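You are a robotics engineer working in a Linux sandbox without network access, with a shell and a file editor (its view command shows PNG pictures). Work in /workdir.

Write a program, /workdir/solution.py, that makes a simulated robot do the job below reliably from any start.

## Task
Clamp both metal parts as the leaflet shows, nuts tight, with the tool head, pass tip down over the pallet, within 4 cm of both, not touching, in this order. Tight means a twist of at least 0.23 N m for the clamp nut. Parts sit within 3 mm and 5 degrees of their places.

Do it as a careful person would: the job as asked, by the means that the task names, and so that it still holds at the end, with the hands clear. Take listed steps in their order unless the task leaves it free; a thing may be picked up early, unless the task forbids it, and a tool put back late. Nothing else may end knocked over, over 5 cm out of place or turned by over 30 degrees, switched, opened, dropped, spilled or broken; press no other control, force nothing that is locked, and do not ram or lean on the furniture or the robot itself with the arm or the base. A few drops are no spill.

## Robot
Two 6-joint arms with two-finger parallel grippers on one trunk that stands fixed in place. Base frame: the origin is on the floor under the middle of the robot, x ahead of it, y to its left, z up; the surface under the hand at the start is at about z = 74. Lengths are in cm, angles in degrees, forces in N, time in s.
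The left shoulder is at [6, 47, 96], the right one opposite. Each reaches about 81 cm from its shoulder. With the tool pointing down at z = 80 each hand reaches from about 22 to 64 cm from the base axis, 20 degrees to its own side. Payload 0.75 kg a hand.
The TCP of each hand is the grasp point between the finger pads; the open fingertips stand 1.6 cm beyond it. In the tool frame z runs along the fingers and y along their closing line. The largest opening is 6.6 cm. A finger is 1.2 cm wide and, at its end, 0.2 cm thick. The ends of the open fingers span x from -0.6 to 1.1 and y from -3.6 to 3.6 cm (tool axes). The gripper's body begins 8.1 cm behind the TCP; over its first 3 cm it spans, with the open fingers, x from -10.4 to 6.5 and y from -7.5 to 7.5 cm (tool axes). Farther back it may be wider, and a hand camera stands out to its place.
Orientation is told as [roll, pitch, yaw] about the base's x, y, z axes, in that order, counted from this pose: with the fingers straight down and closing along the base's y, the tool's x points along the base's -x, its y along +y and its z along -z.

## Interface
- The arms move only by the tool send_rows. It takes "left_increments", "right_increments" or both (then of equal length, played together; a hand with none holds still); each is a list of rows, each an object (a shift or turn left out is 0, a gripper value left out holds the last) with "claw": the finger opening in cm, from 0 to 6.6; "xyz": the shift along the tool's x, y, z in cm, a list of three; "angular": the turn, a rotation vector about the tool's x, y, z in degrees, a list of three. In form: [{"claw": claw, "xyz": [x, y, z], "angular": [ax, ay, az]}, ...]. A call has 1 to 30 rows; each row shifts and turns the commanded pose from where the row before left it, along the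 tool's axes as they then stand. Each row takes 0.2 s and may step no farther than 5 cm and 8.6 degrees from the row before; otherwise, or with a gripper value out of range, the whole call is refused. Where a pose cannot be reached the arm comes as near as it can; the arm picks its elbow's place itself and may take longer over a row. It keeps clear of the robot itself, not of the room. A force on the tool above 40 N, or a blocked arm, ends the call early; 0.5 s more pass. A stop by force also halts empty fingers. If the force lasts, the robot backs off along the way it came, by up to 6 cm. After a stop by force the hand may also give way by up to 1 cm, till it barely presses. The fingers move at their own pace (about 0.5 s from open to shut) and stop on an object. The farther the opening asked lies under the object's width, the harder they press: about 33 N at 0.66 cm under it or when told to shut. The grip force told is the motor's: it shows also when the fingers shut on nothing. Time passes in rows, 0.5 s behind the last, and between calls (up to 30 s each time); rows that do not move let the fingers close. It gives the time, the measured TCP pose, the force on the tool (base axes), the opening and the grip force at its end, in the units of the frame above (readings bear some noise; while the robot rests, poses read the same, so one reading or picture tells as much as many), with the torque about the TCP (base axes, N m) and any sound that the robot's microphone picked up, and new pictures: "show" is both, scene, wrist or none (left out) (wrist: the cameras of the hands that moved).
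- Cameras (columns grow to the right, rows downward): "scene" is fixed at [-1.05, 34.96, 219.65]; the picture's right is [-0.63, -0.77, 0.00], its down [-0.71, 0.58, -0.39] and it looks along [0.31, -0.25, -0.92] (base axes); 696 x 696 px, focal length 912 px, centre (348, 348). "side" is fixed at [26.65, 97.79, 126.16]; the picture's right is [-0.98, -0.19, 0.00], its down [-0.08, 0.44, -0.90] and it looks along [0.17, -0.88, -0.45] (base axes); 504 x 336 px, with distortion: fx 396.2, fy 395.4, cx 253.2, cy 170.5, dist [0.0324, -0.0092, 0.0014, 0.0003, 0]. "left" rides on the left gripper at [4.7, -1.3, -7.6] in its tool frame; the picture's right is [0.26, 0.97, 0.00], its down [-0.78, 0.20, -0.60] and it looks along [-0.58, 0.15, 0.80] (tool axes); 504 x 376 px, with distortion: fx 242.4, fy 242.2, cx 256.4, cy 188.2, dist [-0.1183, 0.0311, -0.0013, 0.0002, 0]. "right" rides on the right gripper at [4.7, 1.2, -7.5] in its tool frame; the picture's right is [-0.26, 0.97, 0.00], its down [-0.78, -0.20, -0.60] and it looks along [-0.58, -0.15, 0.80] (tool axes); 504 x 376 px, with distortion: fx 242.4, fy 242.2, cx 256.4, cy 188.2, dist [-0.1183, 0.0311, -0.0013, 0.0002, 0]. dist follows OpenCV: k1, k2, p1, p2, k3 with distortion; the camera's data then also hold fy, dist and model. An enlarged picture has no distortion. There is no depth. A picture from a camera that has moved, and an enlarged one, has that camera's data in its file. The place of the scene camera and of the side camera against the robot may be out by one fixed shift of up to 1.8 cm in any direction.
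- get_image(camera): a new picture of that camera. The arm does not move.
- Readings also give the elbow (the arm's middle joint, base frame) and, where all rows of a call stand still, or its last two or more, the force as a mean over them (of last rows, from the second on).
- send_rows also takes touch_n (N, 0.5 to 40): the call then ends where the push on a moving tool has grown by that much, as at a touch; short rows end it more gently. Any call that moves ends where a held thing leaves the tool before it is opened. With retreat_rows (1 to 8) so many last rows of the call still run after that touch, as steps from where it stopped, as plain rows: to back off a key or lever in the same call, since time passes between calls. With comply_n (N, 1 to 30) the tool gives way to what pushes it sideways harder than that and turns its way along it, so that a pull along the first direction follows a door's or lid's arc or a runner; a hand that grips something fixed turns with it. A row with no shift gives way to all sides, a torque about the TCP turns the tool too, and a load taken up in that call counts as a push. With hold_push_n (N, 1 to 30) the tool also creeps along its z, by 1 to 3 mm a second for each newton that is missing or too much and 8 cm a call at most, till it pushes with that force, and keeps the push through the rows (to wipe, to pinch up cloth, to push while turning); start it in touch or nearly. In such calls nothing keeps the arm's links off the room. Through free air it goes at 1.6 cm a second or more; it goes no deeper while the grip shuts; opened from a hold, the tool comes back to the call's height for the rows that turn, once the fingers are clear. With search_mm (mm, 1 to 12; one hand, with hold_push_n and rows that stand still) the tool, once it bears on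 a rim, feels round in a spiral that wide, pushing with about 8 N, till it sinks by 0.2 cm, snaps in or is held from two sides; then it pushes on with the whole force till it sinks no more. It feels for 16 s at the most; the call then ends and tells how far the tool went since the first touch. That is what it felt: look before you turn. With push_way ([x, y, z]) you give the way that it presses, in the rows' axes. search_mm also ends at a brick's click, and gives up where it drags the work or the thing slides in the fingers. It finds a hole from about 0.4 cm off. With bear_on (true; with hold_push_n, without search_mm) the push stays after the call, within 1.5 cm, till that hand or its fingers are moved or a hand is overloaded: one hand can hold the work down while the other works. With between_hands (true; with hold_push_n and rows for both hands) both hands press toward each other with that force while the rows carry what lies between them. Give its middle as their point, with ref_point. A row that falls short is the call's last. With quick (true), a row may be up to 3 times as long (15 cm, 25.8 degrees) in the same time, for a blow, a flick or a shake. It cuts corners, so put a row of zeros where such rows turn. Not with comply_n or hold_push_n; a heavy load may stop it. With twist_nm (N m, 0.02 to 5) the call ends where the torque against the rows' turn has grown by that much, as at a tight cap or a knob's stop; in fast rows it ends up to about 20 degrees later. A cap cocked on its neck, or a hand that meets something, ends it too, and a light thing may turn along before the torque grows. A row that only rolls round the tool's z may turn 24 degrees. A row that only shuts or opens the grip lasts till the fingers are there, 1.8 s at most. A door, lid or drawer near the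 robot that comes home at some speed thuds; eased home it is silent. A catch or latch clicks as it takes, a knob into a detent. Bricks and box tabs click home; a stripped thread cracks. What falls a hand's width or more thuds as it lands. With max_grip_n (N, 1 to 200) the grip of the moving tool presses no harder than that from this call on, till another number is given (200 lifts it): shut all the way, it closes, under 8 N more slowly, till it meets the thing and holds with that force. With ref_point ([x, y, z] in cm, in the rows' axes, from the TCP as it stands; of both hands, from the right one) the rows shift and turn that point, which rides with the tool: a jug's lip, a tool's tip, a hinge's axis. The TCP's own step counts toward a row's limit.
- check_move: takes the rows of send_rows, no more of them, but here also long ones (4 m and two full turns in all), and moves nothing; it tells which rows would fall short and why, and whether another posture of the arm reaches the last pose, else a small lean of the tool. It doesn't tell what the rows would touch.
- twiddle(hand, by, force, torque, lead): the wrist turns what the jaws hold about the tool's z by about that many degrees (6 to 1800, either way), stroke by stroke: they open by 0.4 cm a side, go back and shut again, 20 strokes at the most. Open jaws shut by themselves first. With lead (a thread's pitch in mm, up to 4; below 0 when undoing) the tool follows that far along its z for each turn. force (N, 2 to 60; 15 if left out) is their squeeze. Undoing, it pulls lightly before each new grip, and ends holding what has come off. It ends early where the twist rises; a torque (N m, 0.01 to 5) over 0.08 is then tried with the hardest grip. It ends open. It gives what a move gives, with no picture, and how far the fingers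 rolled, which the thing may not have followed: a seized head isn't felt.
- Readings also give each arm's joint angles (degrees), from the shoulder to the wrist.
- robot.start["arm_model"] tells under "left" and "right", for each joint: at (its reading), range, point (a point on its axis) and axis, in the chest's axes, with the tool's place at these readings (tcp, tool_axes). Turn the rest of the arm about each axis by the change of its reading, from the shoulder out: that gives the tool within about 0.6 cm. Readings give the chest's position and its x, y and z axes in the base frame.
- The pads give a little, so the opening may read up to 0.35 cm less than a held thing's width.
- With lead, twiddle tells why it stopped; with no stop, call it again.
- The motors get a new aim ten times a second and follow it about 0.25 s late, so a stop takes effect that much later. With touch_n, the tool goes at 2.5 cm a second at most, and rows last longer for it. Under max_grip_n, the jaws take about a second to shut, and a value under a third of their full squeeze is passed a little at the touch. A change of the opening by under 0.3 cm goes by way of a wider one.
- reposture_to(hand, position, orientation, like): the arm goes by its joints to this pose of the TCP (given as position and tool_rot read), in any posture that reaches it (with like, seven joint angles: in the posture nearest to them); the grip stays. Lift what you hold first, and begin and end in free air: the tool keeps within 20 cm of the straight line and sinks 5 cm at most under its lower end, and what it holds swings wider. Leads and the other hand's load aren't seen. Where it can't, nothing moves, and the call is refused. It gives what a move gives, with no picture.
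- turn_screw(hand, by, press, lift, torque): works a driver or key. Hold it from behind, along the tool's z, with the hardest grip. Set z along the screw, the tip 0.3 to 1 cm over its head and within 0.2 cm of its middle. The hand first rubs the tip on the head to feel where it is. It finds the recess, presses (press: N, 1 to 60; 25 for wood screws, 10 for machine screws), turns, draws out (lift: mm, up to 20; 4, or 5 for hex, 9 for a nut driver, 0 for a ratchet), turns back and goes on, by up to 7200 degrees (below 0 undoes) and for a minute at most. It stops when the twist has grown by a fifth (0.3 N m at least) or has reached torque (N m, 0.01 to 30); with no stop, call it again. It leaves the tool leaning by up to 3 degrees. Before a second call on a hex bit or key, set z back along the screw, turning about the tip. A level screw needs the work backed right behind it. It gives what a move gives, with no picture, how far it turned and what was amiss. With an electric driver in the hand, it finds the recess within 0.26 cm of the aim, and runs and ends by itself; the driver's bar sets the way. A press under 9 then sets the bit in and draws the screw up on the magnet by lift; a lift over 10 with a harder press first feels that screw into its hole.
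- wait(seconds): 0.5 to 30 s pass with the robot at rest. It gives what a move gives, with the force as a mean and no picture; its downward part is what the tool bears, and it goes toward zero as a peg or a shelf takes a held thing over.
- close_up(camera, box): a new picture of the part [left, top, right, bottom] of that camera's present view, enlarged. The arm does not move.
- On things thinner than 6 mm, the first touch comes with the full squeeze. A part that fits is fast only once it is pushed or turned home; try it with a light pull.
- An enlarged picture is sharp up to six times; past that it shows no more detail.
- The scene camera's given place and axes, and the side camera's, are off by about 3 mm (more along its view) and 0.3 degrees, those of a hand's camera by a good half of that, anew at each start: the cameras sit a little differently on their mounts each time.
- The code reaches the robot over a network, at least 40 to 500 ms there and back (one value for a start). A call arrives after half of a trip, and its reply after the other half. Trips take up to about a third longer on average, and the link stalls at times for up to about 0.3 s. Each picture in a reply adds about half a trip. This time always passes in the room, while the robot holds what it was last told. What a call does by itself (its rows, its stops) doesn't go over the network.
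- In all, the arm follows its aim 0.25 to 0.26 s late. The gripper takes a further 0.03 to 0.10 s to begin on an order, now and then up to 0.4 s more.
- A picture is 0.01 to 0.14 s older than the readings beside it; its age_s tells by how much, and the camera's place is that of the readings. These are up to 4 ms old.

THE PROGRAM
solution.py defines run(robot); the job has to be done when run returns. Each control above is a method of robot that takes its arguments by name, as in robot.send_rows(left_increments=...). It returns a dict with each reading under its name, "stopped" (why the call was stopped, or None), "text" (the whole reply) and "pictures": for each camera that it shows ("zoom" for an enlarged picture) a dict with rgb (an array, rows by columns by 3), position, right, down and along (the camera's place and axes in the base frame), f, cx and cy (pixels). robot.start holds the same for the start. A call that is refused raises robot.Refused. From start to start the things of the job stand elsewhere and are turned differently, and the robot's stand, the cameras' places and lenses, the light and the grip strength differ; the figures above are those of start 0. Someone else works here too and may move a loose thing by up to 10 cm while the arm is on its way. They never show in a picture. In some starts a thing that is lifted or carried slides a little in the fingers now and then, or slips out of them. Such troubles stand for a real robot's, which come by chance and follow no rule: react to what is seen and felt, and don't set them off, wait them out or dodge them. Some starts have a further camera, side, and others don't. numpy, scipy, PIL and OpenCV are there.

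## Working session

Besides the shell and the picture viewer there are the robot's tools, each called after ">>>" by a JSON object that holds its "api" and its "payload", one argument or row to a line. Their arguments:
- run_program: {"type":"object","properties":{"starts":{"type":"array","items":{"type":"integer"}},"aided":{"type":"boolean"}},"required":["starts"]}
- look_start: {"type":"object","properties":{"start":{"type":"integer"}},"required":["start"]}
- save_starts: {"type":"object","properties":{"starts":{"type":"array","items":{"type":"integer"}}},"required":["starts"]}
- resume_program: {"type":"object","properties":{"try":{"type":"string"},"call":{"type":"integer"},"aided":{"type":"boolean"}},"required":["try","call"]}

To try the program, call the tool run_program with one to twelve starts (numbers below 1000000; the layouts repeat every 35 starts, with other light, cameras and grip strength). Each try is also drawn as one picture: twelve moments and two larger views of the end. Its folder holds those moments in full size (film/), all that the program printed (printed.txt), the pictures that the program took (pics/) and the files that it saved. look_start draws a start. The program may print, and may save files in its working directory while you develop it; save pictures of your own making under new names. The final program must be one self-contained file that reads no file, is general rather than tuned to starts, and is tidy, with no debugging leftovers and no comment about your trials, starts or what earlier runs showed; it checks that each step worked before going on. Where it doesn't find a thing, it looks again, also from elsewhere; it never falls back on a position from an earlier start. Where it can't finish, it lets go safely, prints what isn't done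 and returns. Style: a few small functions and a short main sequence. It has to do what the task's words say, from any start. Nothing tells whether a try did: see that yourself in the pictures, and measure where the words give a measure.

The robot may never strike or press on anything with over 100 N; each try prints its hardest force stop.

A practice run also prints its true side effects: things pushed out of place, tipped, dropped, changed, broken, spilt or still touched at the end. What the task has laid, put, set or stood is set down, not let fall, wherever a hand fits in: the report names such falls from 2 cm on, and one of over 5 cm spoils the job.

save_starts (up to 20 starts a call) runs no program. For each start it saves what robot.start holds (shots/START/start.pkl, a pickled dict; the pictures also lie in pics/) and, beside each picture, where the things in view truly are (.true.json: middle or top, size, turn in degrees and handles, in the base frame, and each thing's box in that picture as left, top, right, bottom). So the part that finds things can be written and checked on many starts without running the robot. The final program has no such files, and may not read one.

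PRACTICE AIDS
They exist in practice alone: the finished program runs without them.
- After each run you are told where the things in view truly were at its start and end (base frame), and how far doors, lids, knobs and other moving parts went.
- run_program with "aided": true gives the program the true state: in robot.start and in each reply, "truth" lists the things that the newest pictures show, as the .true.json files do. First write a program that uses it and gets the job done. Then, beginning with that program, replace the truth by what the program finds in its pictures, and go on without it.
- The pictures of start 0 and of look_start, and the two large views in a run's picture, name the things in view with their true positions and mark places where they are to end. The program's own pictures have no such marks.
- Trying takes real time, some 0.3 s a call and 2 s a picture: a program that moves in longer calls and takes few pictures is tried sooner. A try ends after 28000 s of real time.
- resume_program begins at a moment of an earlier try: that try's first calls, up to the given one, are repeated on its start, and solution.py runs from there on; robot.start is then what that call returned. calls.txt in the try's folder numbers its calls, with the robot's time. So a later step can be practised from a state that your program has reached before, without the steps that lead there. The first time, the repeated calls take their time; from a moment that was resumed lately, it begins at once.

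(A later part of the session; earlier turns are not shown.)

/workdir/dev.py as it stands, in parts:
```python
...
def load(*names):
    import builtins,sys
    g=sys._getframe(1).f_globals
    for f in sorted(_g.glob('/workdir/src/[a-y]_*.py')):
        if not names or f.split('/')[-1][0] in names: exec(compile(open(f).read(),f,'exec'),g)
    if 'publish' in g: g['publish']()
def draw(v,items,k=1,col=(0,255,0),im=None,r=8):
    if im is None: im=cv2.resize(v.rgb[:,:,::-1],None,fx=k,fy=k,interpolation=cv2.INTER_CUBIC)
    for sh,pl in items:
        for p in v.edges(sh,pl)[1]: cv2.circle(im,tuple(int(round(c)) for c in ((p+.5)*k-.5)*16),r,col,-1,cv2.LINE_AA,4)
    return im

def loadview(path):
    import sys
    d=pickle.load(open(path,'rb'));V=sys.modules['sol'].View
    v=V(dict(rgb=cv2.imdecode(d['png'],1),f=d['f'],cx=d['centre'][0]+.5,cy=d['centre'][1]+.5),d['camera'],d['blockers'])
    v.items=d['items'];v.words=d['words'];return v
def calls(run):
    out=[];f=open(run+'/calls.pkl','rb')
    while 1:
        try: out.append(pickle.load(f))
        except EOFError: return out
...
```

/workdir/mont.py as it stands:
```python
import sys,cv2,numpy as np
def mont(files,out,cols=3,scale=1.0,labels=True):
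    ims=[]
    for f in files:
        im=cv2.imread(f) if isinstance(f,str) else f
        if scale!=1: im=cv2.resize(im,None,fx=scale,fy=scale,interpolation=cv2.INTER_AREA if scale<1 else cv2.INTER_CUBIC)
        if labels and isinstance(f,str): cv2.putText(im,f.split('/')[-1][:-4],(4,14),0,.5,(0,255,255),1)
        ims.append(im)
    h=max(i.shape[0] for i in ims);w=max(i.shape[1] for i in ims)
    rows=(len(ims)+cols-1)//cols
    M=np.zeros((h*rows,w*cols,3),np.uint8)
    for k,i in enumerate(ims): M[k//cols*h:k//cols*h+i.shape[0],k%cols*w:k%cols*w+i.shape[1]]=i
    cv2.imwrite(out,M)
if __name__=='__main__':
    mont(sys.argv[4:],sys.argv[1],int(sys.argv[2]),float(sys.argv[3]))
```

>>> {"api": "run_program", "payload": {
  "starts": [0,1,3],
  "aided": true
}}

```text
start 0: the program ran to its end; ended at 395 s after 308 calls; force stops 0; side effects: none; picture: runs/009_start0/film.png
truly, at the start (base frame, cm): pallet middle [43.5, 5.0, 77.8], turned -90.0 degrees; dowel pin middle [42.0, 32.4, 76.1], turned 99.0 degrees; dowel pin middle [28.7, 4.3, 75.3], turned 13.0 degrees; tread insert middle [43.0, 45.6, 76.7], turned -100.0 degrees; hub blank middle [51.5, 35.2, 76.7], turned -95.0 degrees; heel post middle [55.5, 21.9, 75.3], turned 8.0 degrees; heel post middle [66.1, 32.7, 75.3], turned 14.0 degrees; long strap middle [33.6, 6.2, 74.6], turned -80.0 degrees; long strap middle [47.1, -44.3, 74.6], turned 80.0 degrees; short strap middle [31.4, -46.0, 74.6], turned 124.0 degrees; clamp nut middle [30.3, -23.1, 76.1], turned -21.0 degrees; clamp nut middle [50.6, -21.4, 76.1], turned -64.0 degrees; clamp nut middle [35.2, -17.9, 76.1], turned -130.0 degrees; tool head middle [68.9, -34.4, 76.1], turned -148.0 degrees; clamp board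 middle [43.5, -27.5, 77.3], turned -90.0 degrees; workpiece board middle [43.4, 39.9, 75.0], turned -95.0 degrees
truly, at the end (base frame, cm): pallet middle [43.5, 5.0, 77.8], turned -90.0 degrees; dowel pin middle [43.5, 13.8, 76.9], turned 79.0 degrees; dowel pin middle [43.5, 7.8, 76.9], turned 11.0 degrees; tread insert middle [43.6, 10.7, 78.9], turned 90.0 degrees; hub blank middle [43.5, -2.9, 78.9], turned -137.0 degrees; heel post middle [43.5, 21.7, 77.1], turned -15.0 degrees; heel post middle [40.1, -16.0, 75.3], turned -84.0 degrees; long strap middle [43.6, 19.1, 79.0], turned -90.0 degrees; long strap middle [43.5, -9.2, 78.5], turned 89.0 degrees; short strap middle [43.4, 3.1, 79.0], turned 90.0 degrees; clamp nut middle [30.3, -23.1, 76.1], turned -21.0 degrees; clamp nut middle [50.6, -21.4, 76.1], turned -64.0 degrees; clamp nut middle [26.5, -3.0, 75.3], turned -121.0 degrees; tool head middle [68.9, -34.4, 76.1], turned -148.0 degrees; workpiece board middle [43.4, 39.9, 75.0], turned -95.0 degrees; clamp board middle [43.5, -27.5, 77.3], turned -90.0 degrees

start 1: the program ran to its end; ended at 1005 s after 328 calls; force stops 0; side effects: none; picture: runs/009_start1/film.png
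truly, at the start (base frame, cm): pallet middle [35.0, -0.5, 77.8], turned -91.0 degrees; dowel pin middle [50.0, 38.1, 76.1], turned 54.0 degrees; dowel pin middle [61.3, 21.1, 75.3], turned -94.0 degrees; tread insert middle [49.1, 10.6, 75.9], turned 69.0 degrees; hub blank middle [68.6, 34.4, 75.9], turned -54.0 degrees; heel post middle [50.0, 20.7, 75.3], turned 110.0 degrees; heel post middle [46.4, 45.8, 75.3], turned 105.0 degrees; long strap middle [36.6, -44.1, 74.6], turned -177.0 degrees; long strap middle [57.5, -16.2, 74.6], turned -124.0 degrees; short strap middle [51.0, -1.0, 74.6], turned -104.0 degrees; clamp nut middle [51.7, -25.2, 76.1], turned 86.0 degrees; clamp nut middle [44.8, -45.9, 75.3], turned 99.0 degrees; clamp nut middle [30.5, -23.5, 76.1], turned -168.0 degrees; tool head middle [39.5, -24.9, 77.1], turned -118.0 degrees; workpiece board middle [43.5, 32.5, 75.0], turned -90.0 degrees; clamp board middle [43.5, -32.5, 77.3], turned -90.0 degrees
truly, at the end (base frame, cm): pallet middle [35.0, -0.5, 77.8], turned -91.0 degrees; dowel pin middle [35.2, 8.3, 76.9], turned 11.0 degrees; dowel pin middle [61.3, 21.1, 75.3], turned -94.0 degrees; tread insert middle [35.2, 5.2, 78.9], turned 90.0 degrees; hub blank middle [34.9, -8.4, 78.9], turned -106.0 degrees; heel post middle [34.7, -17.2, 77.1], turned 119.0 degrees; heel post middle [35.3, 16.2, 77.1], turned 13.0 degrees; long strap middle [36.6, -44.1, 74.6], turned -177.0 degrees; long strap middle [37.4, 16.3, 78.2], turned -105.0 degrees; short strap middle [35.0, -2.4, 79.0], turned -122.0 degrees; clamp nut middle [35.3, 13.2, 81.6], turned -129.0 degrees; clamp nut middle [34.7, -14.2, 81.6], turned 168.0 degrees; clamp nut middle [35.0, -2.6, 81.6], turned 75.0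 degrees; tool head middle [38.8, -26.1, 77.1], turned -119.0 degrees; workpiece board middle [43.5, 32.5, 75.0], turned -90.0 degrees; clamp board middle [43.5, -32.5, 77.3], turned -90.0 degrees

start 3: the program ran to its end; ended at 90 s after 59 calls; force stops 0; side effects: fx dowel is still touched; picture: runs/009_start3/film.png
truly, at the start (base frame, cm): pallet middle [42.5, -11.0, 77.8], turned -90.0 degrees; dowel pin middle [57.5, 13.5, 76.1], turned 147.0 degrees; dowel pin middle [28.3, -6.1, 75.3], turned -132.0 degrees; tread insert middle [41.0, 20.1, 76.7], turned -89.0 degrees; hub blank middle [58.9, 22.8, 76.6], turned -12.0 degrees; heel post middle [63.4, 39.4, 75.3], turned -130.0 degrees; heel post middle [42.0, 35.5, 75.3], turned 5.0 degrees; long strap middle [34.3, -47.7, 75.4], turned 105.0 degrees; long strap middle [48.6, -37.0, 75.4], turned 160.0 degrees; short strap middle [28.7, -14.8, 74.6], turned -119.0 degrees; clamp nut middle [37.4, -35.1, 76.1], turned 111.0 degrees; clamp nut middle [61.5, -39.3, 75.3], turned 4.0 degrees; clamp nut middle [48.9, -48.6, 76.1], turned 94.0 degrees; tool head middle [58.9, -27.4, 76.3], turned -146.0 degrees; clamp board middle [41.5, -44.1, 77.3], turned -96.0 degrees; workpiece board middle [43.0, 21.7, 75.0], turned -89.0 degrees
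truly, at the end (base frame, cm): pallet middle [42.5, -11.0, 77.8], turned -90.0 degrees; dowel pin middle [57.4, 13.6, 79.0], turned 147.0 degrees; dowel pin middle [42.6, -2.2, 76.9], turned -150.0 degrees; tread insert middle [41.0, 20.1, 76.7], turned -89.0 degrees; hub blank middle [58.9, 22.8, 76.6], turned -12.0 degrees; heel post middle [63.4, 39.4, 75.3], turned -130.0 degrees; heel post middle [42.0, 35.5, 75.3], turned 5.0 degrees; long strap middle [34.3, -47.7, 75.4], turned 105.0 degrees; long strap middle [48.6, -37.0, 75.4], turned 160.0 degrees; short strap middle [28.7, -14.8, 74.6], turned -119.0 degrees; clamp nut middle [37.4, -35.1, 76.1], turned 111.0 degrees; clamp nut middle [61.5, -39.3, 75.3], turned 4.0 degrees; clamp nut middle [48.9, -48.6, 76.1], turned 94.0 degrees; tool head middle [58.9, -27.4, 76.3], turned -146.0 degrees; workpiece board middle [43.0, 21.7, 75.0], turned -89.0 degrees; leaflet middle [74.8, -8.9, 87.3], turned -86.0 degrees
ERR ValueError('matmul: Input operand 0 does not have enough dimensions (has 0, gufunc core with signatu
```

```bash
cd /workdir; grep -v "^\[[0-9]* [0-9]*s\] pallet" runs/009_start0/log.txt | cut -c1-200 | head -150
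```

```text
[26 44s] PLAN dowel pin [42.59 32.81 76.10] 0.01 left 0.00 None
[29 52s] thing dowel pin 0.85 108 [-0.22 -0.22  0.07] [ 0.13  0.10 -0.00] #11
[31 54s] thing dowel pin 0.86 108 [-0.03  0.01  0.01] [0.02 0.04 0.00] #12
[32 56s] at grasp [ 0.01 -0.05  0.06] [-0.16  0.32 -0.32]
[33 57s] gripped 1.06 1.20 33.00
[35 59s] held dowel pin 0.92 63 [ 0.06 -0.00 -0.06] [ 0.15 -0.03  0.01] #13
[39 64s] held dowel pin 0.84 63 [-0.01  0.00  0.02] [0.07 0.07 0.00] #15
[40 64s] lined [0.04 0.02 2.89] [ 0.02 -0.05  0.10]
[42 65s] held dowel pin 0.80 63 [ 0.01 -0.00 -0.01] [-0.11  0.01 -0.00] #17
[43 65s] lined [-0.04 -0.08  2.16] [-0.09  0.11  0.14]
[44 67s] entry [-0.12 -0.04  0.03] [ 0.07  0.17 -0.28] [2.1, -1.9, 5.4]
[45 69s] pressed [-0.03 -0.03  0.08] [ 0.13  0.10 -0.38] [-2.1, 2.0, 14.7] None
[46 69s] held dowel pin 0.60 69 [ 0.07 -0.02 -0.10] [ 0.46  2.68 -0.02] #19
[47 69s] seen [-0.08  0.06  0.09] [ 1.57  2.30 -0.16]
[51 73s] thing dowel pin 0.90 73 [-0.01  0.02 -0.03] [ 0.21  0.15 -0.01] #21
[51 73s] PLAN dowel pin [29.27  4.72 75.30] 0.03 left 0.00 None
[53 76s] thing dowel pin 0.78 108 [0.18 0.08 0.04] [0.28 0.02 0.00] #22
[55 78s] thing dowel pin 0.77 108 [-0.03 -0.02  0.00] [-0.13  0.07  0.01] #23
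[56 80s] at grasp [-0.00 -0.09  0.06] [-0.02  0.48  0.44]
[57 81s] gripped 1.06 1.20 33.00
[59 83s] held dowel pin 0.86 62 [ 0.04  0.00 -0.16] [0.52 0.14 0.03] #24
[63 86s] held dowel pin 0.84 62 [-0.00 -0.00 -0.00] [-0.01 -0.02  0.00] #26
[64 86s] lined [ 0.11 -0.13  3.06] [-0.35  0.15  0.20]
[66 88s] held dowel pin 0.82 62 [ 0.00  0.00 -0.00] [-0.02  0.05 -0.00] #28
[67 88s] lined [ 0.01 -0.07  1.99] [-0.22  0.25  0.01]
[68 89s] entry [-0.14  0.07  0.12] [ 0.12  0.39 -0.16] [-1.4, 2.8, 4.3]
[69 91s] pressed [ 0.01 -0.13  0.30] [-0.04  0.07 -0.38] [-1.3, 1.4, 12.6] None
[70 91s] held dowel pin 0.57 69 [ 0.04  0.01 -0.05] [-0.26  7.52  0.02] #30
[71 91s] seen [-0.08  0.10  0.29] [ 6.50  3.63 -0.28]
[75 96s] thing dowel pin 0.86 75 [-0.07  0.03  0.04] [ 0.18 -0.10 -0.05] #32
[75 96s] PLAN tread insert [43.60 46.01 76.70] 0.21 left 0.00 None
[77 101s] thing tread insert 0.73 121 [-0.16 -0.38  0.14] [-1.08  0.18  0.05] #33
[79 103s] thing tread insert 0.70 116 [-0.00  0.03  0.01] [-0.33 -0.02 -0.14] #34
[80 105s] at grasp [-0.07 -0.06  0.09] [ 0.41 -0.58 -0.24]
[81 106s] gripped 5.38 5.40 32.80
[83 108s] held tread insert 0.69 91 [-0.08  0.02 -0.15] [-0.23 -2.41 -0.07] #35
[87 116s] held tread insert 0.68 91 [ 0.01 -0.00 -0.00] [0.26 0.24 0.01] #37
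[88 116s] lined [-0.02 -0.13  2.82] [0.38 0.63 0.02]
[90 118s] held tread insert 0.70 91 [-0.00 -0.00 -0.01] [ 0.24 -0.09  0.01] #39
[91 118s] lined [ 0.01 -0.12  1.70] [-0.13  0.33 -0.25]
[92 119s] entry [-0.11  0.03  0.19] [ 0.18  0.42 -0.32] [-2.8, 2.2, 0.4]
[93 121s] pressed [ 0.04 -0.09  0.38] [-0.03  0.13 -0.35] [1.3, -0.9, 11.3] None
[94 121s] held tread insert 0.70 93 [-0.01  0.00  0.01] [-0.77 -0.61 -0.01] #41
[95 121s] seen [ 0.06 -0.19  0.34] [-0.70 -0.41 -0.28]
[99 126s] thing tread insert 0.76 116 [ 0.09 -0.03  0.24] [ 2.19 -0.32  0.25] #43
[99 126s] PLAN hub blank [52.09 35.61 76.70] 0.55 left 15.00 None
[101 130s] thing hub blank 0.63 243 [-0.01 -0.33 -0.27] [-0.27 -1.26 -0.01] #44
[103 132s] thing hub blank 0.61 238 [-0.02 -0.00 -0.03] [ 0.00  0.43 -0.03] #45
[104 134s] at grasp [-0.03 -0.10  0.02] [ 0.21 -0.19  0.04]
[105 135s] gripped 5.10 5.20 33.30
[107 137s] held hub blank 0.59 250 [-0.01  0.02 -0.09] [-0.22  0.01  0.08] #46
[111 143s] held hub blank 0.63 208 [ 0.05 -0.02 -0.05] [ 0.30  0.87 -0.09] #48
[112 143s] lined [0.06 0.30 2.66] [0.81 0.81 0.43]
[114 144s] held hub blank 0.63 209 [ 0.00  0.00 -0.00] [-0.03  0.02  0.01] #50
[115 144s] lined [ 0.03 -0.18  2.36] [-0.28  0.34  0.12]
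[116 146s] entry [-0.06 -0.02 -0.14] [ 0.13  0.22 -0.25] [1.1, -2.4, 3.1]
[117 149s] pressed [ 0.02 -0.09  0.08] [-0.05 -0.09 -0.22] [-0.5, 2.3, 12.9] None
[118 149s] held hub blank 0.61 206 [ 0.07 -0.00 -0.02] [-0.11  0.24  0.03] #52
[119 149s] seen [ 0.02 -0.05  0.02] [-0.11  0.10 -0.30]
[123 153s] thing hub blank 0.67 228 [-0.05  0.03 -0.01] [-0.17  0.38  0.08] #54
[123 153s] PLAN heel post [56.08 22.30 75.30] 0.13 left 0.00 None
[125 156s] thing heel post 0.88 129 [-0.09 -0.17  0.03] [ 0.16 -0.10 -0.00] #55
[127 158s] thing heel post 0.78 130 [-0.02 -0.01  0.01] [-0.04  0.04 -0.01] #56
[128 160s] at grasp [ 0.02 -0.06 -0.06] [-0.04 -0.04  0.19]
[129 162s] gripped 2.06 2.20 32.80
[131 163s] held heel post 0.80 99 [ 0.02  0.00 -0.09] [ 0.00  0.01 -0.00] #57
[135 168s] held heel post 0.83 99 [ 0.00 -0.00 -0.00] [ 0.05 -0.02  0.00] #59
[136 168s] lined [-0.08  0.05  2.68] [-0.09  0.47 -0.06]
[138 169s] held heel post 0.78 99 [-0.00 -0.00  0.00] [0.00 0.03 0.00] #61
[139 169s] lined [ 0.16 -0.09  1.91] [-0.07 -0.04  0.03]
[140 170s] entry [0.02 0.02 0.06] [0.21 0.10 0.01] [-6.2, 4.9, 2.2]
[141 173s] pressed [-0.03 -0.02  0.10] [ 0.25  0.24 -0.10] [-0.5, -0.2, 15.0] None
[142 173s] held heel post 0.80 99 [ 0.00  0.00 -0.00] [-0.22  0.07  0.01] #63
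[143 173s] seen [ 0.01 -0.01  0.04] [ 0.44  0.61 -0.17]
[147 178s] thing heel post 0.87 130 [-0.05 -0.03  0.03] [0.08 0.30 0.00] #65
[147 178s] PLAN heel post [66.69 33.10 75.30] 3.73 left 15.00 [31.00 -2.00 74.00]
[150 182s] thing heel post 0.81 131 [-0.08 -0.16 -0.19] [ 0.05 -0.06  0.01] #66
[152 184s] thing heel post 0.82 133 [ 0.00 -0.02 -0.00] [0.02 0.06 0.00] #67
[153 186s] at grasp [-0.11 -0.01 -0.05] [ 0.29  0.06 -0.10]
[154 187s] gripped 2.03 2.20 32.70
[156 189s] held heel post 0.85 103 [-0.05  0.00 -0.17] [-0.74  1.32  0.22] #68
[158 194s] held heel post 0.86 102 [-0.00  0.00 -0.00] [-0.06 -0.05  0.02] #69
[159 196s] down [ 0.16  0.00 -0.05] [0.6, -2.0, 8.4]
[163 202s] thing heel post 0.88 131 [ 0.16  0.03 -0.09] [-0.11  0.12 -0.00] #70
[163 202s] PLAN heel post [31.17 -1.97 75.17] 0.08 right 0.17 None
[166 213s] thing heel post 0.87 129 [-0.16 -0.13  0.06] [ 0.33 -0.32 -0.00] #71
[168 215s] thing heel post 0.84 130 [ 0.05 -0.03 -0.01] [-0.13 -0.05 -0.01] #72
[169 217s] at grasp [-0.05  0.11 -0.11] [-0.03 -0.15 -0.10]
[170 218s] gripped 2.05 2.20 33.80
[172 220s] held heel post 0.85 100 [ 0.04 -0.01 -0.11] [ 0.16  0.02 -0.00] #73
[176 228s] held heel post 0.60 99 [-0.00 -0.00  0.02] [0.03 0.37 0.00] #75
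[177 228s] lined [-0.15  0.24  2.92] [ 0.38  0.43 -0.02]
[179 229s] held heel post 0.71 98 [ 0.00 -0.00 -0.00] [ 0.04 -0.03 -0.00] #77
[180 229s] lined [-0.23  0.06  1.76] [-0.42  0.29 -0.05]
[181 230s] entry [0.01 0.07 0.19] [-0.22 -0.30 -0.09] [2.1, 0.6, 3.7]
[182 233s] pressed [0.37 0.43 1.18] [ 0.68 -1.18  0.36] [-5.1, -6.0, 19.8] None
[183 233s] held heel post 0.70 100 [-0.01 -0.00 -0.04] [ 0.49 -1.45 -0.02] #79
[184 233s] seen [0.25 0.49 1.24] [-0.76 -0.64  0.35]
[188 237s] thing heel post 0.12 129 [0.59 0.12 0.07] [-0.55 -0.69 -0.04] #81
[188 237s] PLAN long strap [34.18  6.62 74.60] 1.78 left 7.50 None
[191 248s] thing long strap 0.77 187 [ 0.03  0.02 -0.11] [-1.29  0.25 -0.31] #82
[193 249s] thing long strap 0.78 186 [-0.01 -0.02 -0.00] [-0.77  0.92 -0.17] #83
[194 251s] at grasp [-0.05 -0.01 -0.04] [-0.77  0.69  0.08]
[195 253s] gripped 2.37 2.40 32.40
[197 254s] held long strap 0.71 154 [ 0.03  0.00 -0.14] [ 0.78  0.79 -0.19] #84
[201 258s] held long strap 0.69 155 [0.00 0.01 0.05] [-0.55 -1.11  0.22] #86
[202 258s] lined [ 0.01 -0.12  4.89] [-1.19 -0.43 -0.38]
[204 260s] held long strap 0.64 155 [-0.00 -0.00  0.01] [ 0.14 -0.03 -0.15] #88
[205 260s] lined [-0.01 -0.02  3.70] [-0.09  0.64  0.25]
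[206 261s] entry [-0.10  0.13  0.09] [ 0.36  0.78 -0.09] [-5.3, 4.8, 2.0]
[207 265s] pressed [ 0.05 -0.12  0.04] [ 0.16  0.49 -0.21] [0.3, 0.5, 8.8] None
[208 265s] held long strap 0.68 155 [ 0.01 -0.00 -0.03] [ 0.39 -1.29  0.01] #90
[209 265s] seen [ 0.07 -0.13  0.01] [-1.24  1.29 -0.27]
[213 270s] thing long strap 0.76 148 [ 0.04 -0.19 -0.08] [-1.44 -0.15 -0.39] #92
[213 270s] PLAN short strap [ 31.95 -45.58  74.60] 0.76 right 15.00 None
[216 276s] thing short strap 0.62 147 [0.27 0.49 0.17] [ 3.87  2.03 -0.10] #93
[218 278s] thing short strap 0.65 134 [ 0.09 -0.12 -0.17] [-3.92 -1.69  0.41] #94
[219 280s] at grasp [-0.01  0.02  0.02] [-0.67  1.89 -0.32]
[220 282s] gripped 2.35 2.40 33.10
[222 283s] held short strap 0.58 133 [-0.15 -0.01 -0.07] [-0.49 -0.34  0.02] #95
[226 290s] held short strap 0.58 134 [-0.01 -0.00  0.05] [-0.44 -1.41 -0.11] #97
[227 290s] lined [0.03 0.07 4.85] [-1.23 -0.50 -0.11]
[229 291s] held short strap 0.53 136 [ 0.03 -0.00  0.08] [-0.11 -3.27  0.23] #99
[230 291s] lined [-0.09  0.09  3.67] [-3.49 -0.01 -0.26]
[231 293s] entry [ 0.00 -0.05  0.18] [-1.54 -0.25 -0.01] [20.7, 22.6, -4.7]
[232 296s] pressed [0.12 0.06 0.10] [-0.99 -0.21  0.06] [1.4, 1.3, 6.2] None
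[233 296s] held short strap 0.57 132 [-0.03  0.01 -0.12] [ 0.21  3.21 -0.49] #101
[234 296s] seen [-0.04  0.22  0.21] [ 1.83 -0.30  0.61]
[238 301s] thing short strap 0.68 163 [-0.04  0.20  0.05] [-1.20 -0.17  0.12] #103
[238 301s] PLAN long strap [ 47.65 -43.89  74.60] 0.20 right 0.00 None
[240 307s] thing long strap 0.76 187 [ 0.33  0.35 -0.33] [ 3.24 -1.59  0.63] #104
[242 309s] thing long strap 0.73 186 [ 0.01 -0.09  0.14] [-0.97  1.77 -0.00] #105
[243 311s] at grasp [ 0.02  0.08 -0.03] [ 1.08 -1.07  0.05]
[244 312s] gripped 2.37 2.40 33.20
[246 314s] held long strap 0.66 154 [ 0.09 -0.00 -0.12] [-1.51  0.70  0.03] #106
[250 319s] held long strap 0.65 165 [ 0.03 -0.01  0.03] [-0.21 -0.00  0.12] #108
[251 319s] lined [0.22 0.07 4.90] [-0.14  0.03 -0.19]
[253 321s] held long strap 0.65 165 [ 0.00  0.00 -0.01] [-0.11  0.04  0.07] #110
[254 321s] lined [0.01 0.18 3.98] [ 0.33  0.34 -0.24]
[255 322s] entry [-0.08 -0.04  0.06] [-0.32  0.36  0.23] [0.3, -0.5, 3.5]
[256 326s] pressed [-0.05  0.12  0.06] [-0.03  0.25  0.58] [-6.3, -5.5, 10.7] None
[257 326s] held long strap 0.57 158 [-0.06 -0.00  0.06] [ 0.39 -0.76 -0.55] #112
[258 326s] seen [0.08 0.25 0.00] [1.06 0.12 1.17]
[262 330s] thing long strap 0.55 151 [-0.04  0.18 -0.09] [ 3.60  0.97 -0.13] #114
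[262 330s] PLAN clamp nut [ 35.76 -17.48  76.10] 3.02 right 0.00 [31.00  0.00 74.00]
[264 333s] thing clamp nut 0.55 116 [-0.11 -0.14  0.03] [-3.29  3.46 -0.00] #115
[266 335s] thing clamp nut 0.45 116 [-0.04 -0.02  0.01] [-0.66 -0.23  0.87] #116
[267 337s] at grasp [-0.02  0.10  0.03] [-0.85 -0.40 -0.29]
[268 338s] gripped 2.70 2.80 33.10
[270 340s] held clamp nut 0.45 103 [ 0.00 -0.04  0.10] [-1.02 -1.65 -0.08] #117
```

View /workdir/runs/009_start0/film.png

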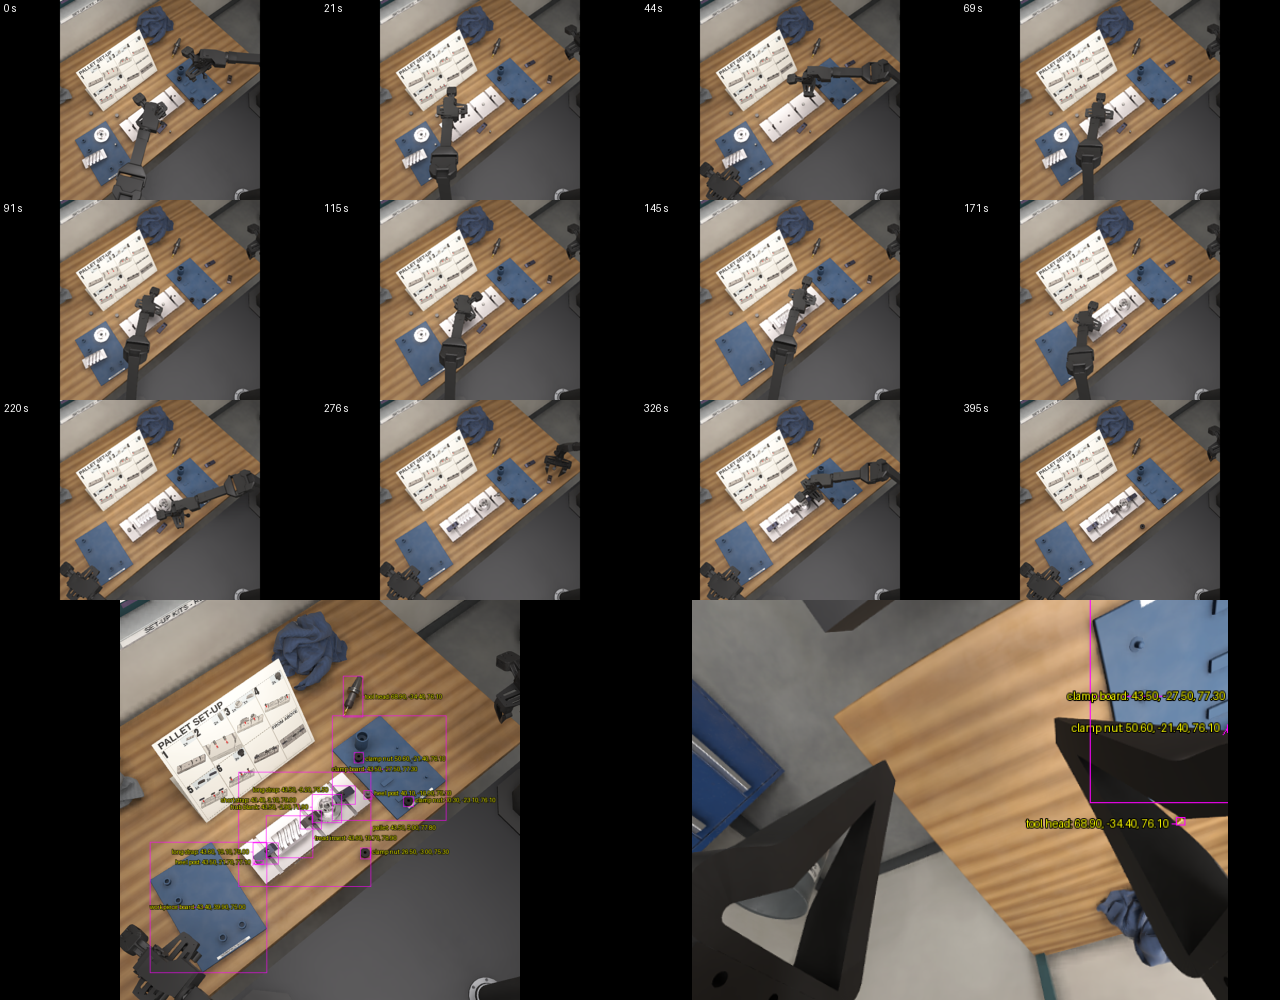

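```bash
cd /workdir; grep -v "^\[[0-9]* [0-9]*s\] pallet" runs/009_start0/log.txt | cut -c1-160 | tail -n +151 | head -30; echo; grep -E "PLAN|FAIL|entry|pressed|seen|twidd" runs/009_start1/log.txt | cut -c1-420; python3 - <<'E'
from dev import *
d='runs/009_start0/dbg/'
mont([cv2.imread(d+f'{i:03d}.jpg') for i in (12,17,18,30,34,39,43,50,78,88,99,116)],'view/a.png',4,0.8)
E
```

```text
[272 343s] held clamp nut 0.48 94 [ 0.07  0.05 -0.18] [ 1.15 -3.38  0.03] #118
[273 345s] down [0.14 0.19 0.08] [-12.8, -20.0, 7.5]
[277 349s] thing clamp nut 0.51 116 [0.20 0.30 0.11] [-0.55  0.05 -0.00] #119
[277 349s] PLAN clamp nut [31.20  0.31 75.38] 0.00 left 0.55 None
[280 361s] thing clamp nut 0.03 116 [-0.61 -1.22  0.07] [ 0.57 -0.35  0.00] #120
[280 361s] PLAN clamp nut [31.20  0.31 75.38] 0.00 left 0.55 None
[282 362s] thing clamp nut 0.04 117 [ 0.28 -0.33 -0.02] [0.37 0.17 0.01] #121
[282 362s] PLAN clamp nut [31.20  0.31 75.38] 0.00 left 0.55 None
[284 364s] thing clamp nut 0.03 116 [-0.81 -0.84 -0.09] [ 2.99  0.85 -0.01] #122
[284 364s] PLAN clamp nut [31.20  0.31 75.38] 0.00 left 0.55 None
[286 365s] thing clamp nut 0.03 116 [-0.85 -0.87  0.03] [-0.55 -1.36  0.04] #123
[286 365s] FAILED a clamp nut is not in its place
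[286 365s] PLAN clamp nut [31.20  0.31 75.38] 0.07 left 7.96 None
[288 367s] thing clamp nut 0.04 116 [-0.74 -1.01 -0.13] [ 1.97 -1.46  0.12] #124
[288 367s] PLAN clamp nut [31.20  0.31 75.38] 0.07 left 7.96 None
[290 368s] thing clamp nut 0.04 117 [-0.83 -0.83 -0.10] [1.16 0.38 0.05] #125
[290 368s] PLAN clamp nut [31.20  0.31 75.38] 0.07 left 7.96 None
[292 370s] thing clamp nut 0.03 116 [-0.89 -0.71  0.10] [-0.98 -0.68  0.05] #126
[292 370s] PLAN clamp nut [31.20  0.31 75.38] 0.07 left 7.96 None
[294 371s] thing clamp nut 0.03 116 [-1.45  0.05 -0.01] [-0.44 -0.96  0.05] #127
[294 371s] PLAN clamp nut [31.20  0.31 75.38] 0.07 left 7.96 None
[296 373s] thing clamp nut 0.04 118 [-1.12 -0.98  0.14] [-0.93  3.06 -0.12] #128
[296 373s] FAILED a clamp nut is not in its place
[296 373s] PLAN clamp nut [31.20  0.31 75.38] 0.00 right 0.55 None
[299 384s] thing clamp nut 0.03 112 [ 1.89 -0.49  0.11] [-0.55 -1.15 -0.00] #129
[299 384s] PLAN clamp nut [31.20  0.31 75.38] 0.00 right 0.55 None
[301 385s] thing clamp nut 0.03 110 [ 1.89 -0.43  0.09] [-0.57 -0.26 -0.26] #130
[301 385s] PLAN clamp nut [31.20  0.31 75.38] 0.00 right 0.55 None
[303 387s] thing clamp nut 0.04 106 [ 1.89 -0.33 -0.03] [-1.00  0.77 -0.28] #131
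[303 387s] PLAN clamp nut [31.20  0.31 75.38] 0.00 right 0.55 None

[26 46s] PLAN dowel pin [50.11 38.07 76.10] 0.02 left 0.00 None
[44 69s] entry [-0.01 -0.04  0.09] [0.10 0.02 0.05] [1.6, -1.8, 4.6]
[45 72s] pressed [ 0.01 -0.05 -0.05] [-0.07 -0.22 -0.02] [1.1, 0.6, 13.5] None
[47 72s] seen [-0.05  0.02  0.04] [1.34 1.23 0.09]
[51 76s] PLAN dowel pin [61.35 21.03 75.30] inf left 52.50 None
[51 76s] FAILED a dowel pin is not in its place
[51 76s] PLAN tread insert [49.12 10.57 75.90] 0.18 left 0.00 None
[68 95s] entry [-0.05 -0.00  0.15] [ 0.08 -0.12 -0.18] [2.2, -3.6, 1.7]
[69 97s] pressed [-0.02 -0.10  0.31] [-0.03 -0.10 -0.42] [-2.9, 4.6, 10.2] None
[71 97s] seen [ 0.05 -0.16  0.31] [-0.24 -1.18 -0.39]
[75 102s] PLAN hub blank [68.69 34.31 75.90] 1.08 left 15.00 None
[96 143s] entry [-0.04  0.17 -0.06] [ 0.07  0.54 -0.00] [-16.4, 28.3, -1.9]
[97 146s] pressed [0.09 0.01 0.05] [-0.22  0.25 -0.04] [4.2, -9.2, 10.4] None
[99 146s] seen [0.01 0.01 0.04] [ 0.30  0.03 -0.07]
[103 150s] PLAN heel post [46.53 45.78 75.30] 0.08 left 0.00 None
[120 172s] entry [-0.01 -0.01  0.25] [ 0.43 -0.26  0.07] [2.4, -1.5, 4.7]
[121 174s] pressed [-0.01  0.00  0.02] [ 0.41 -0.33 -0.08] [2.2, -1.7, 15.3] None
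[123 174s] seen [-0.01 -0.01  0.06] [ 0.49 -0.13 -0.05]
[127 179s] PLAN heel post [50.05 20.67 75.30] 4.20 left 7.50 [46.00  1.00 74.00]
[143 200s] PLAN heel post [46.16  1.03 75.28] 0.74 right 14.98 None
[161 228s] entry [-0.11 -0.10  0.08] [-0.87  0.51  0.18] [-0.9, -2.4, 5.6]
[162 231s] pressed [-0.04 -0.01  0.03] [-0.61  0.23  0.05] [-1.4, -5.3, 19.0] None
[164 231s] seen [ 0.02 -0.01  0.08] [-0.67  0.25  0.09]
[168 236s] PLAN long strap [ 57.43 -16.26  74.60] 5.31 right 30.00 None
[186 258s] entry [ 0.03 -0.02  0.02] [-2.11 -0.03 -0.47] [-5.4, -8.2, 2.6]
[187 261s] pressed [0.44 0.93 1.84] [ 0.78 -0.83 -0.89] [-4.0, -4.7, 12.9] None
[189 261s] seen [0.48 1.04 1.84] [ 0.62 -0.85 -0.88]
[193 266s] PLAN short strap [50.98 -1.04 74.60] 1.91 right 22.50 None
[210 284s] entry [-0.05 -0.06  0.07] [-0.85  0.09 -0.03] [-6.6, -8.5, 2.0]
[211 287s] pressed [0.00 0.34 0.08] [-0.36  0.27  0.21] [1.9, 0.6, 11.7] None
[213 287s] seen [0.10 0.41 0.05] [-0.28  0.36  0.21]
[217 293s] PLAN long strap [ 36.44 -44.09  74.60] inf left 45.00 None
[217 293s] FAILED a long strap is not in its place
[217 293s] PLAN clamp nut [ 51.60 -25.24  76.10] 6.73 right 30.00 [48.00  6.00 74.00]
[233 318s] PLAN clamp nut [48.18  6.30 75.20] 0.47 left 0.44 None
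[251 346s] entry [0.09 0.00 0.29] [-0.73  0.22 -0.05] [1.9, -1.3, 5.5]
[252 347s] pressed [ 0.20 -0.09  2.00] [-1.01  0.09 -0.07] [3.7, -2.6, 10.1] None
[254 347s] seen [ 0.16 -0.08  2.03] [ 1.04  1.68 -0.05]
[255 417s] twiddled [ 1.24 -0.18 -1.02] [   1.42    3.63 -161.20] 6.53 None time_s: 416.9
[256 449s] twiddled [ 0.80 -0.61 -0.87] [ -2.39  -5.82 176.55] 2.28 the arm has no room for the strokes time_s: 449.1
[257 474s] twiddled [ 0.92 -0.72 -0.92] [ -3.60  -5.89 176.21] 2.28 the arm has no room for the strokes time_s: 474.2
[258 499s] twiddled [ 0.93 -0.53 -0.91] [   3.24    5.82 -176.33] 2.34 the arm has no room for the strokes time_s: 499.3
[259 525s] twiddled [ 0.92 -0.67 -0.91] [ -4.83  -6.99 174.63] 2.28 the arm has no room for the strokes time_s: 525.1
[260 550s] twiddled [ 1.00 -0.51 -0.95] [   4.81    6.79 -177.67] 2.34 the arm has no room for the strokes time_s: 549.6
[264 554s] PLAN clamp nut [ 30.41 -23.47  76.10] 0.00 right 0.00 None
[283 581s] entry [-0.11 -0.12 -0.00] [-0.14  0.47 -0.20] [-5.1, -8.3, 3.2]
[284 582s] pressed [-0.10  0.12  1.77] [ 0.29  0.22 -0.18] [3.8, 4.8, 6.2] None
[286 582s] seen [-0.11  0.00  1.55] [-4.22  2.75 -0.19]
[287 642s] twiddled [ 0.66  0.24 -1.92] [  -4.32   -5.60 -178.11] 6.60 None time_s: 641.9
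[288 670s] twiddled [ 0.30  0.19 -1.43] [  -6.11   -6.18 -178.40] 2.38 the arm has no room for the strokes time_s: 669.8
[289 695s] twiddled [ 0.19  0.07 -1.63] [  -7.45   -5.59 -178.90] 2.38 the arm has no room for the strokes time_s: 695.0
[290 720s] twiddled [ 0.03  0.13 -1.53] [  -8.14   -4.12 -170.14] 2.38 the arm has no room for the strokes time_s: 720.0
[291 744s] twiddled [ 0.07  0.08 -1.61] [ 10.05   3.63 179.28] 2.38 the arm has no room for the strokes time_s: 744.5
[292 769s] twiddled [-0.01  0.01 -1.72] [ 10.76   2.92 178.54] 2.41 the arm has no room for the strokes time_s: 768.9
[296 774s] PLAN clamp nut [ 44.64 -45.92  75.30] 0.01 right 0.00 None
[314 796s] entry [-0.01 -0.01  0.09] [ 0.59  0.26 -0.07] [1.8, 3.1, 6.2]
[315 798s] pressed [-0.01 -0.02  1.40] [ 0.59  0.27 -0.26] [1.4, 3.2, 4.8] None
[317 798s] seen [-0.03 -0.07  1.44] [-0.66  1.97 -0.20]
[318 827s] twiddled [ 0.06 -0.04  0.76] [  -2.50    3.13 -173.25] 2.74 the arm has no room for the strokes time_s: 826.6
[319 872s] twiddled [0.11 0.22 0.83] [  -1.48    2.58 -154.53] 2.74 the arm has no room for the strokes time_s: 872.5
[320 906s] twiddled [0.18 0.29 0.86] [  -1.45    2.73 -156.93] 2.71 the arm has no room for the strokes time_s: 906.4
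[321 930s] twiddled [0.27 0.31 0.89] [  -2.84    4.12 -173.94] 2.71 the arm has no room for the strokes time_s: 930.0
[322 954s] twiddled [0.25 0.34 0.97] [  -4.47    5.75 -175.10] 2.74 the arm has no room for the strokes time_s: 954.3
[323 996s] twiddled [0.20 0.47 1.08] [  -3.86    5.35 -161.69] 2.71 the arm has no room for the strokes time_s: 996.0
```

View /workdir/view/a.png

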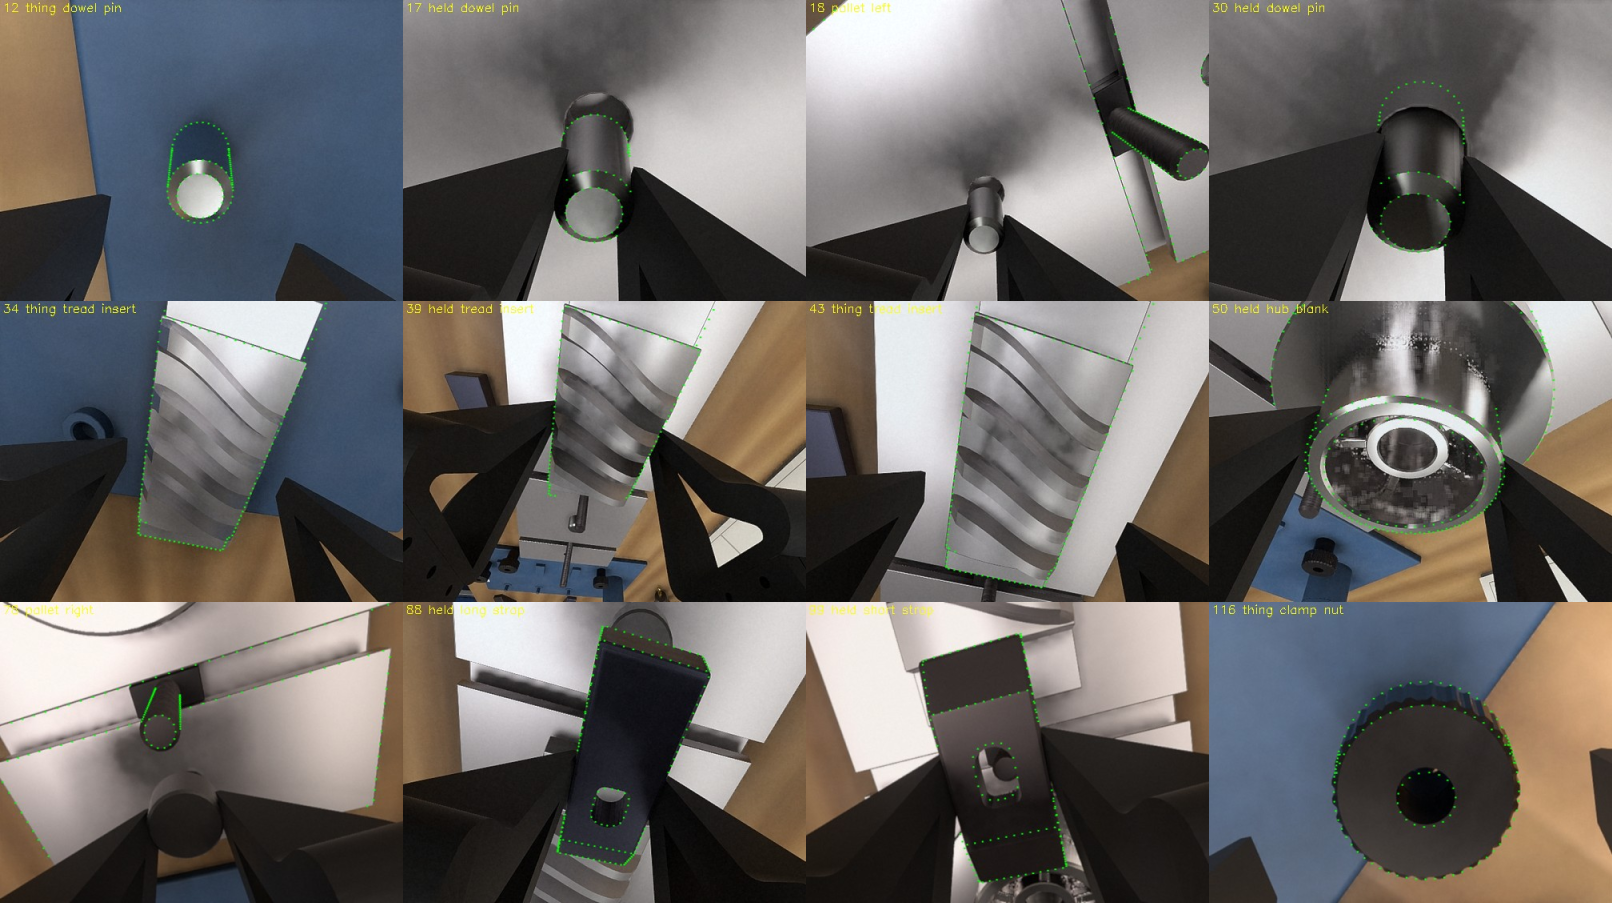

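```bash
cd /workdir; python3 - <<'E'
from dev import *
C=calls('runs/009_start1')
n=0
for i,(name,kw,r) in enumerate(C):
    if name=='twiddle':
        n+=1
        if n in(1,2,13,14):
            s=kw['hand'];p=[c for c in C[:i] if s+'_position' in c[2]][-1][2]
            print(i,kw,'BEFORE',p[s+'_position'],p[s+'_tool_rot'],p[s+'_joint angles'])
            print('\n'.join(l for l in r['text'].split('\n') if not l.startswith(('chest','left' if s=='right' else 'right'))))
            print([k for k in r if not k.startswith(('left','right'))])
E
tail -12 runs/009_start3/log.txt | cut -c1-150; grep -E "^\[(17[6-9]|18[0-4]) " runs/009_start0/log.txt | cut -c1-150
```

```text
255 {'hand': 'left', 'by': 1800, 'lead': 1.25, 'torque': 0.35} BEFORE [35.88, 12.68, 84.49] [-1.9, 0.1, -42.7] [48.2, 28.5, 0.0, 91.7, 2.1, 59.8, 4.3]
time_s: 416.9
left_position: [35.86, 13.13, 81.46]
left_tool_rot: [-0.4, -1.6, 156.2]
left_wrist_force: [-0.9, 4.7, 3.1]
left_mean force: [0.22, 3.41, 2.9]
left_wrist_torque: [0.01, -0.1, 0.02]
left_grip_width: 6.53
left_finger_force: 0.1
left_joint angles: [48.5, 31.9, 0.0, 92.4, 0.3, 57.3, -155.6]
left_elbow: [19.9, 31.4, 118.3]
fingers rolled: 177.0
strokes: 5
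['stopped', 'text', 'time_s', 'chest position', 'chest axes', 'fingers rolled', 'strokes', 'truth', 'pictures']
256 {'hand': 'left', 'by': 1800, 'lead': 1.25, 'torque': 0.35} BEFORE [35.86, 13.13, 81.46] [-0.4, -1.6, 156.2] [48.5, 31.9, 0.0, 92.4, 0.3, 57.3, -155.6]
time_s: 449.1
left_position: [35.51, 12.85, 81.61]
left_tool_rot: [-1.3, -1.9, 134.1]
left_wrist_force: [7.3, 1.3, 1.1]
left_wrist_torque: [0.08, 0.35, 0.09]
left_grip_width: 2.28
left_finger_force: 15.5
left_joint angles: [49.7, 32.0, 0.0, 92.0, -1.4, 58.0, -175.4]
left_elbow: [19.51, 31.0, 118.3]
fingers rolled: 3.0
strokes: 3
stopped: the arm has no room for the strokes
['stopped', 'text', 'time_s', 'chest position', 'chest axes', 'fingers rolled', 'strokes', 'truth', 'pictures']
318 {'hand': 'right', 'by': 1800, 'lead': 1.25, 'torque': 0.35} BEFORE [35.2, -14.36, 83.8] [1.3, 1.1, 42.5] [47.5, 27.0, 0.0, 95.8, 1.7, 58.3, 4.1]
time_s: 826.6
right_position: [34.78, -14.77, 83.14]
right_tool_rot: [-3.1, -1.9, -130.4]
right_wrist_force: [-2.7, 2.8, -0.4]
right_wrist_torque: [-0.09, -0.19, 0.04]
right_grip_width: 2.74
right_finger_force: 12.4
right_joint angles: [46.9, 27.4, 0.0, 96.7, 3.5, 57.9, 175.3]
right_elbow: [19.0, -33.1, 119.89]
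fingers rolled: 153.0
strokes: 5
stopped: the arm has no room for the strokes
['stopped', 'text', 'time_s', 'chest position', 'chest axes', 'fingers rolled', 'strokes', 'truth', 'pictures']
319 {'hand': 'right', 'by': 1800, 'lead': 1.25, 'torque': 0.35} BEFORE [34.78, -14.77, 83.14] [-3.1, -1.9, -130.4] [46.9, 27.4, 0.0, 96.7, 3.5, 57.9, 175.3]
time_s: 872.5
right_position: [34.89, -14.58, 83.21]
right_tool_rot: [-2.8, -1.0, -111.7]
right_wrist_force: [-7.2, -8.2, -0.6]
right_wrist_torque: [0.26, -0.38, 0.07]
right_grip_width: 2.74
right_finger_force: 15.4
right_joint angles: [47.2, 27.5, 0.0, 96.3, 2.7, 58.1, 157.5]
right_elbow: [19.01, -32.89, 119.92]
fingers rolled: 118.0
strokes: 4
stopped: the arm has no room for the strokes
['stopped', 'text', 'time_s', 'chest position', 'chest axes', 'fingers rolled', 'strokes', 'truth', 'pictures']
  File "solution.py", line 1420, in run
    try: fill(bench,seat)
         ~~~~^^^^^^^^^^^^
  File "solution.py", line 1390, in fill
    elif fit_in(bench, move.arm, thing, seat):
         ~~~~~~^^^^^^^^^^^^^^^^^^^^^^^^^^^^^^
  File "solution.py", line 1349, in fit_in
    place = tool @ thing.grip
            ~~~~~^~~~~~~~~~~~
ValueError: matmul: Input operand 0 does not have enough dimensions (has 0, gufunc core with signature (n?,k),(k,m?)->(n?,m?) requires 1)

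[59 90s] cpu 3.28
[176 228s] held heel post 0.60 99 [-0.00 -0.00  0.02] [0.03 0.37 0.00] #75
[177 228s] pallet right 0.77 144 [ 0.05 -0.03  0.02] [ 0.24 -0.01 -0.10] #76
[177 228s] lined [-0.15  0.24  2.92] [ 0.38  0.43 -0.02]
[179 229s] held heel post 0.71 98 [ 0.00 -0.00 -0.00] [ 0.04 -0.03 -0.00] #77
[180 229s] pallet right 0.75 137 [-0.00 -0.03  0.00] [ 0.07  0.02 -0.02] #78
[180 229s] lined [-0.23  0.06  1.76] [-0.42  0.29 -0.05]
[181 230s] entry [0.01 0.07 0.19] [-0.22 -0.30 -0.09] [2.1, 0.6, 3.7]
[182 233s] pressed [0.37 0.43 1.18] [ 0.68 -1.18  0.36] [-5.1, -6.0, 19.8] None
[183 233s] held heel post 0.70 100 [-0.01 -0.00 -0.04] [ 0.49 -1.45 -0.02] #79
[184 233s] pallet right 0.72 141 [ 0.04 -0.03 -0.04] [-0.09  0.08 -0.04] #80
[184 233s] seen [0.25 0.49 1.24] [-0.76 -0.64  0.35]
```

```bash
cd /workdir; python3 - <<'E'
from dev import *
load()
d='runs/009_start0/dbg/'
ims=[]
for i in (74,76,78,80):
    v=loadview(d+f'{i:03d}.pkl');ims.append(draw(v,v.items,1.6,r=10))
mont(ims,'view/a.png',2,1)
E
```

```text
(no output)
```

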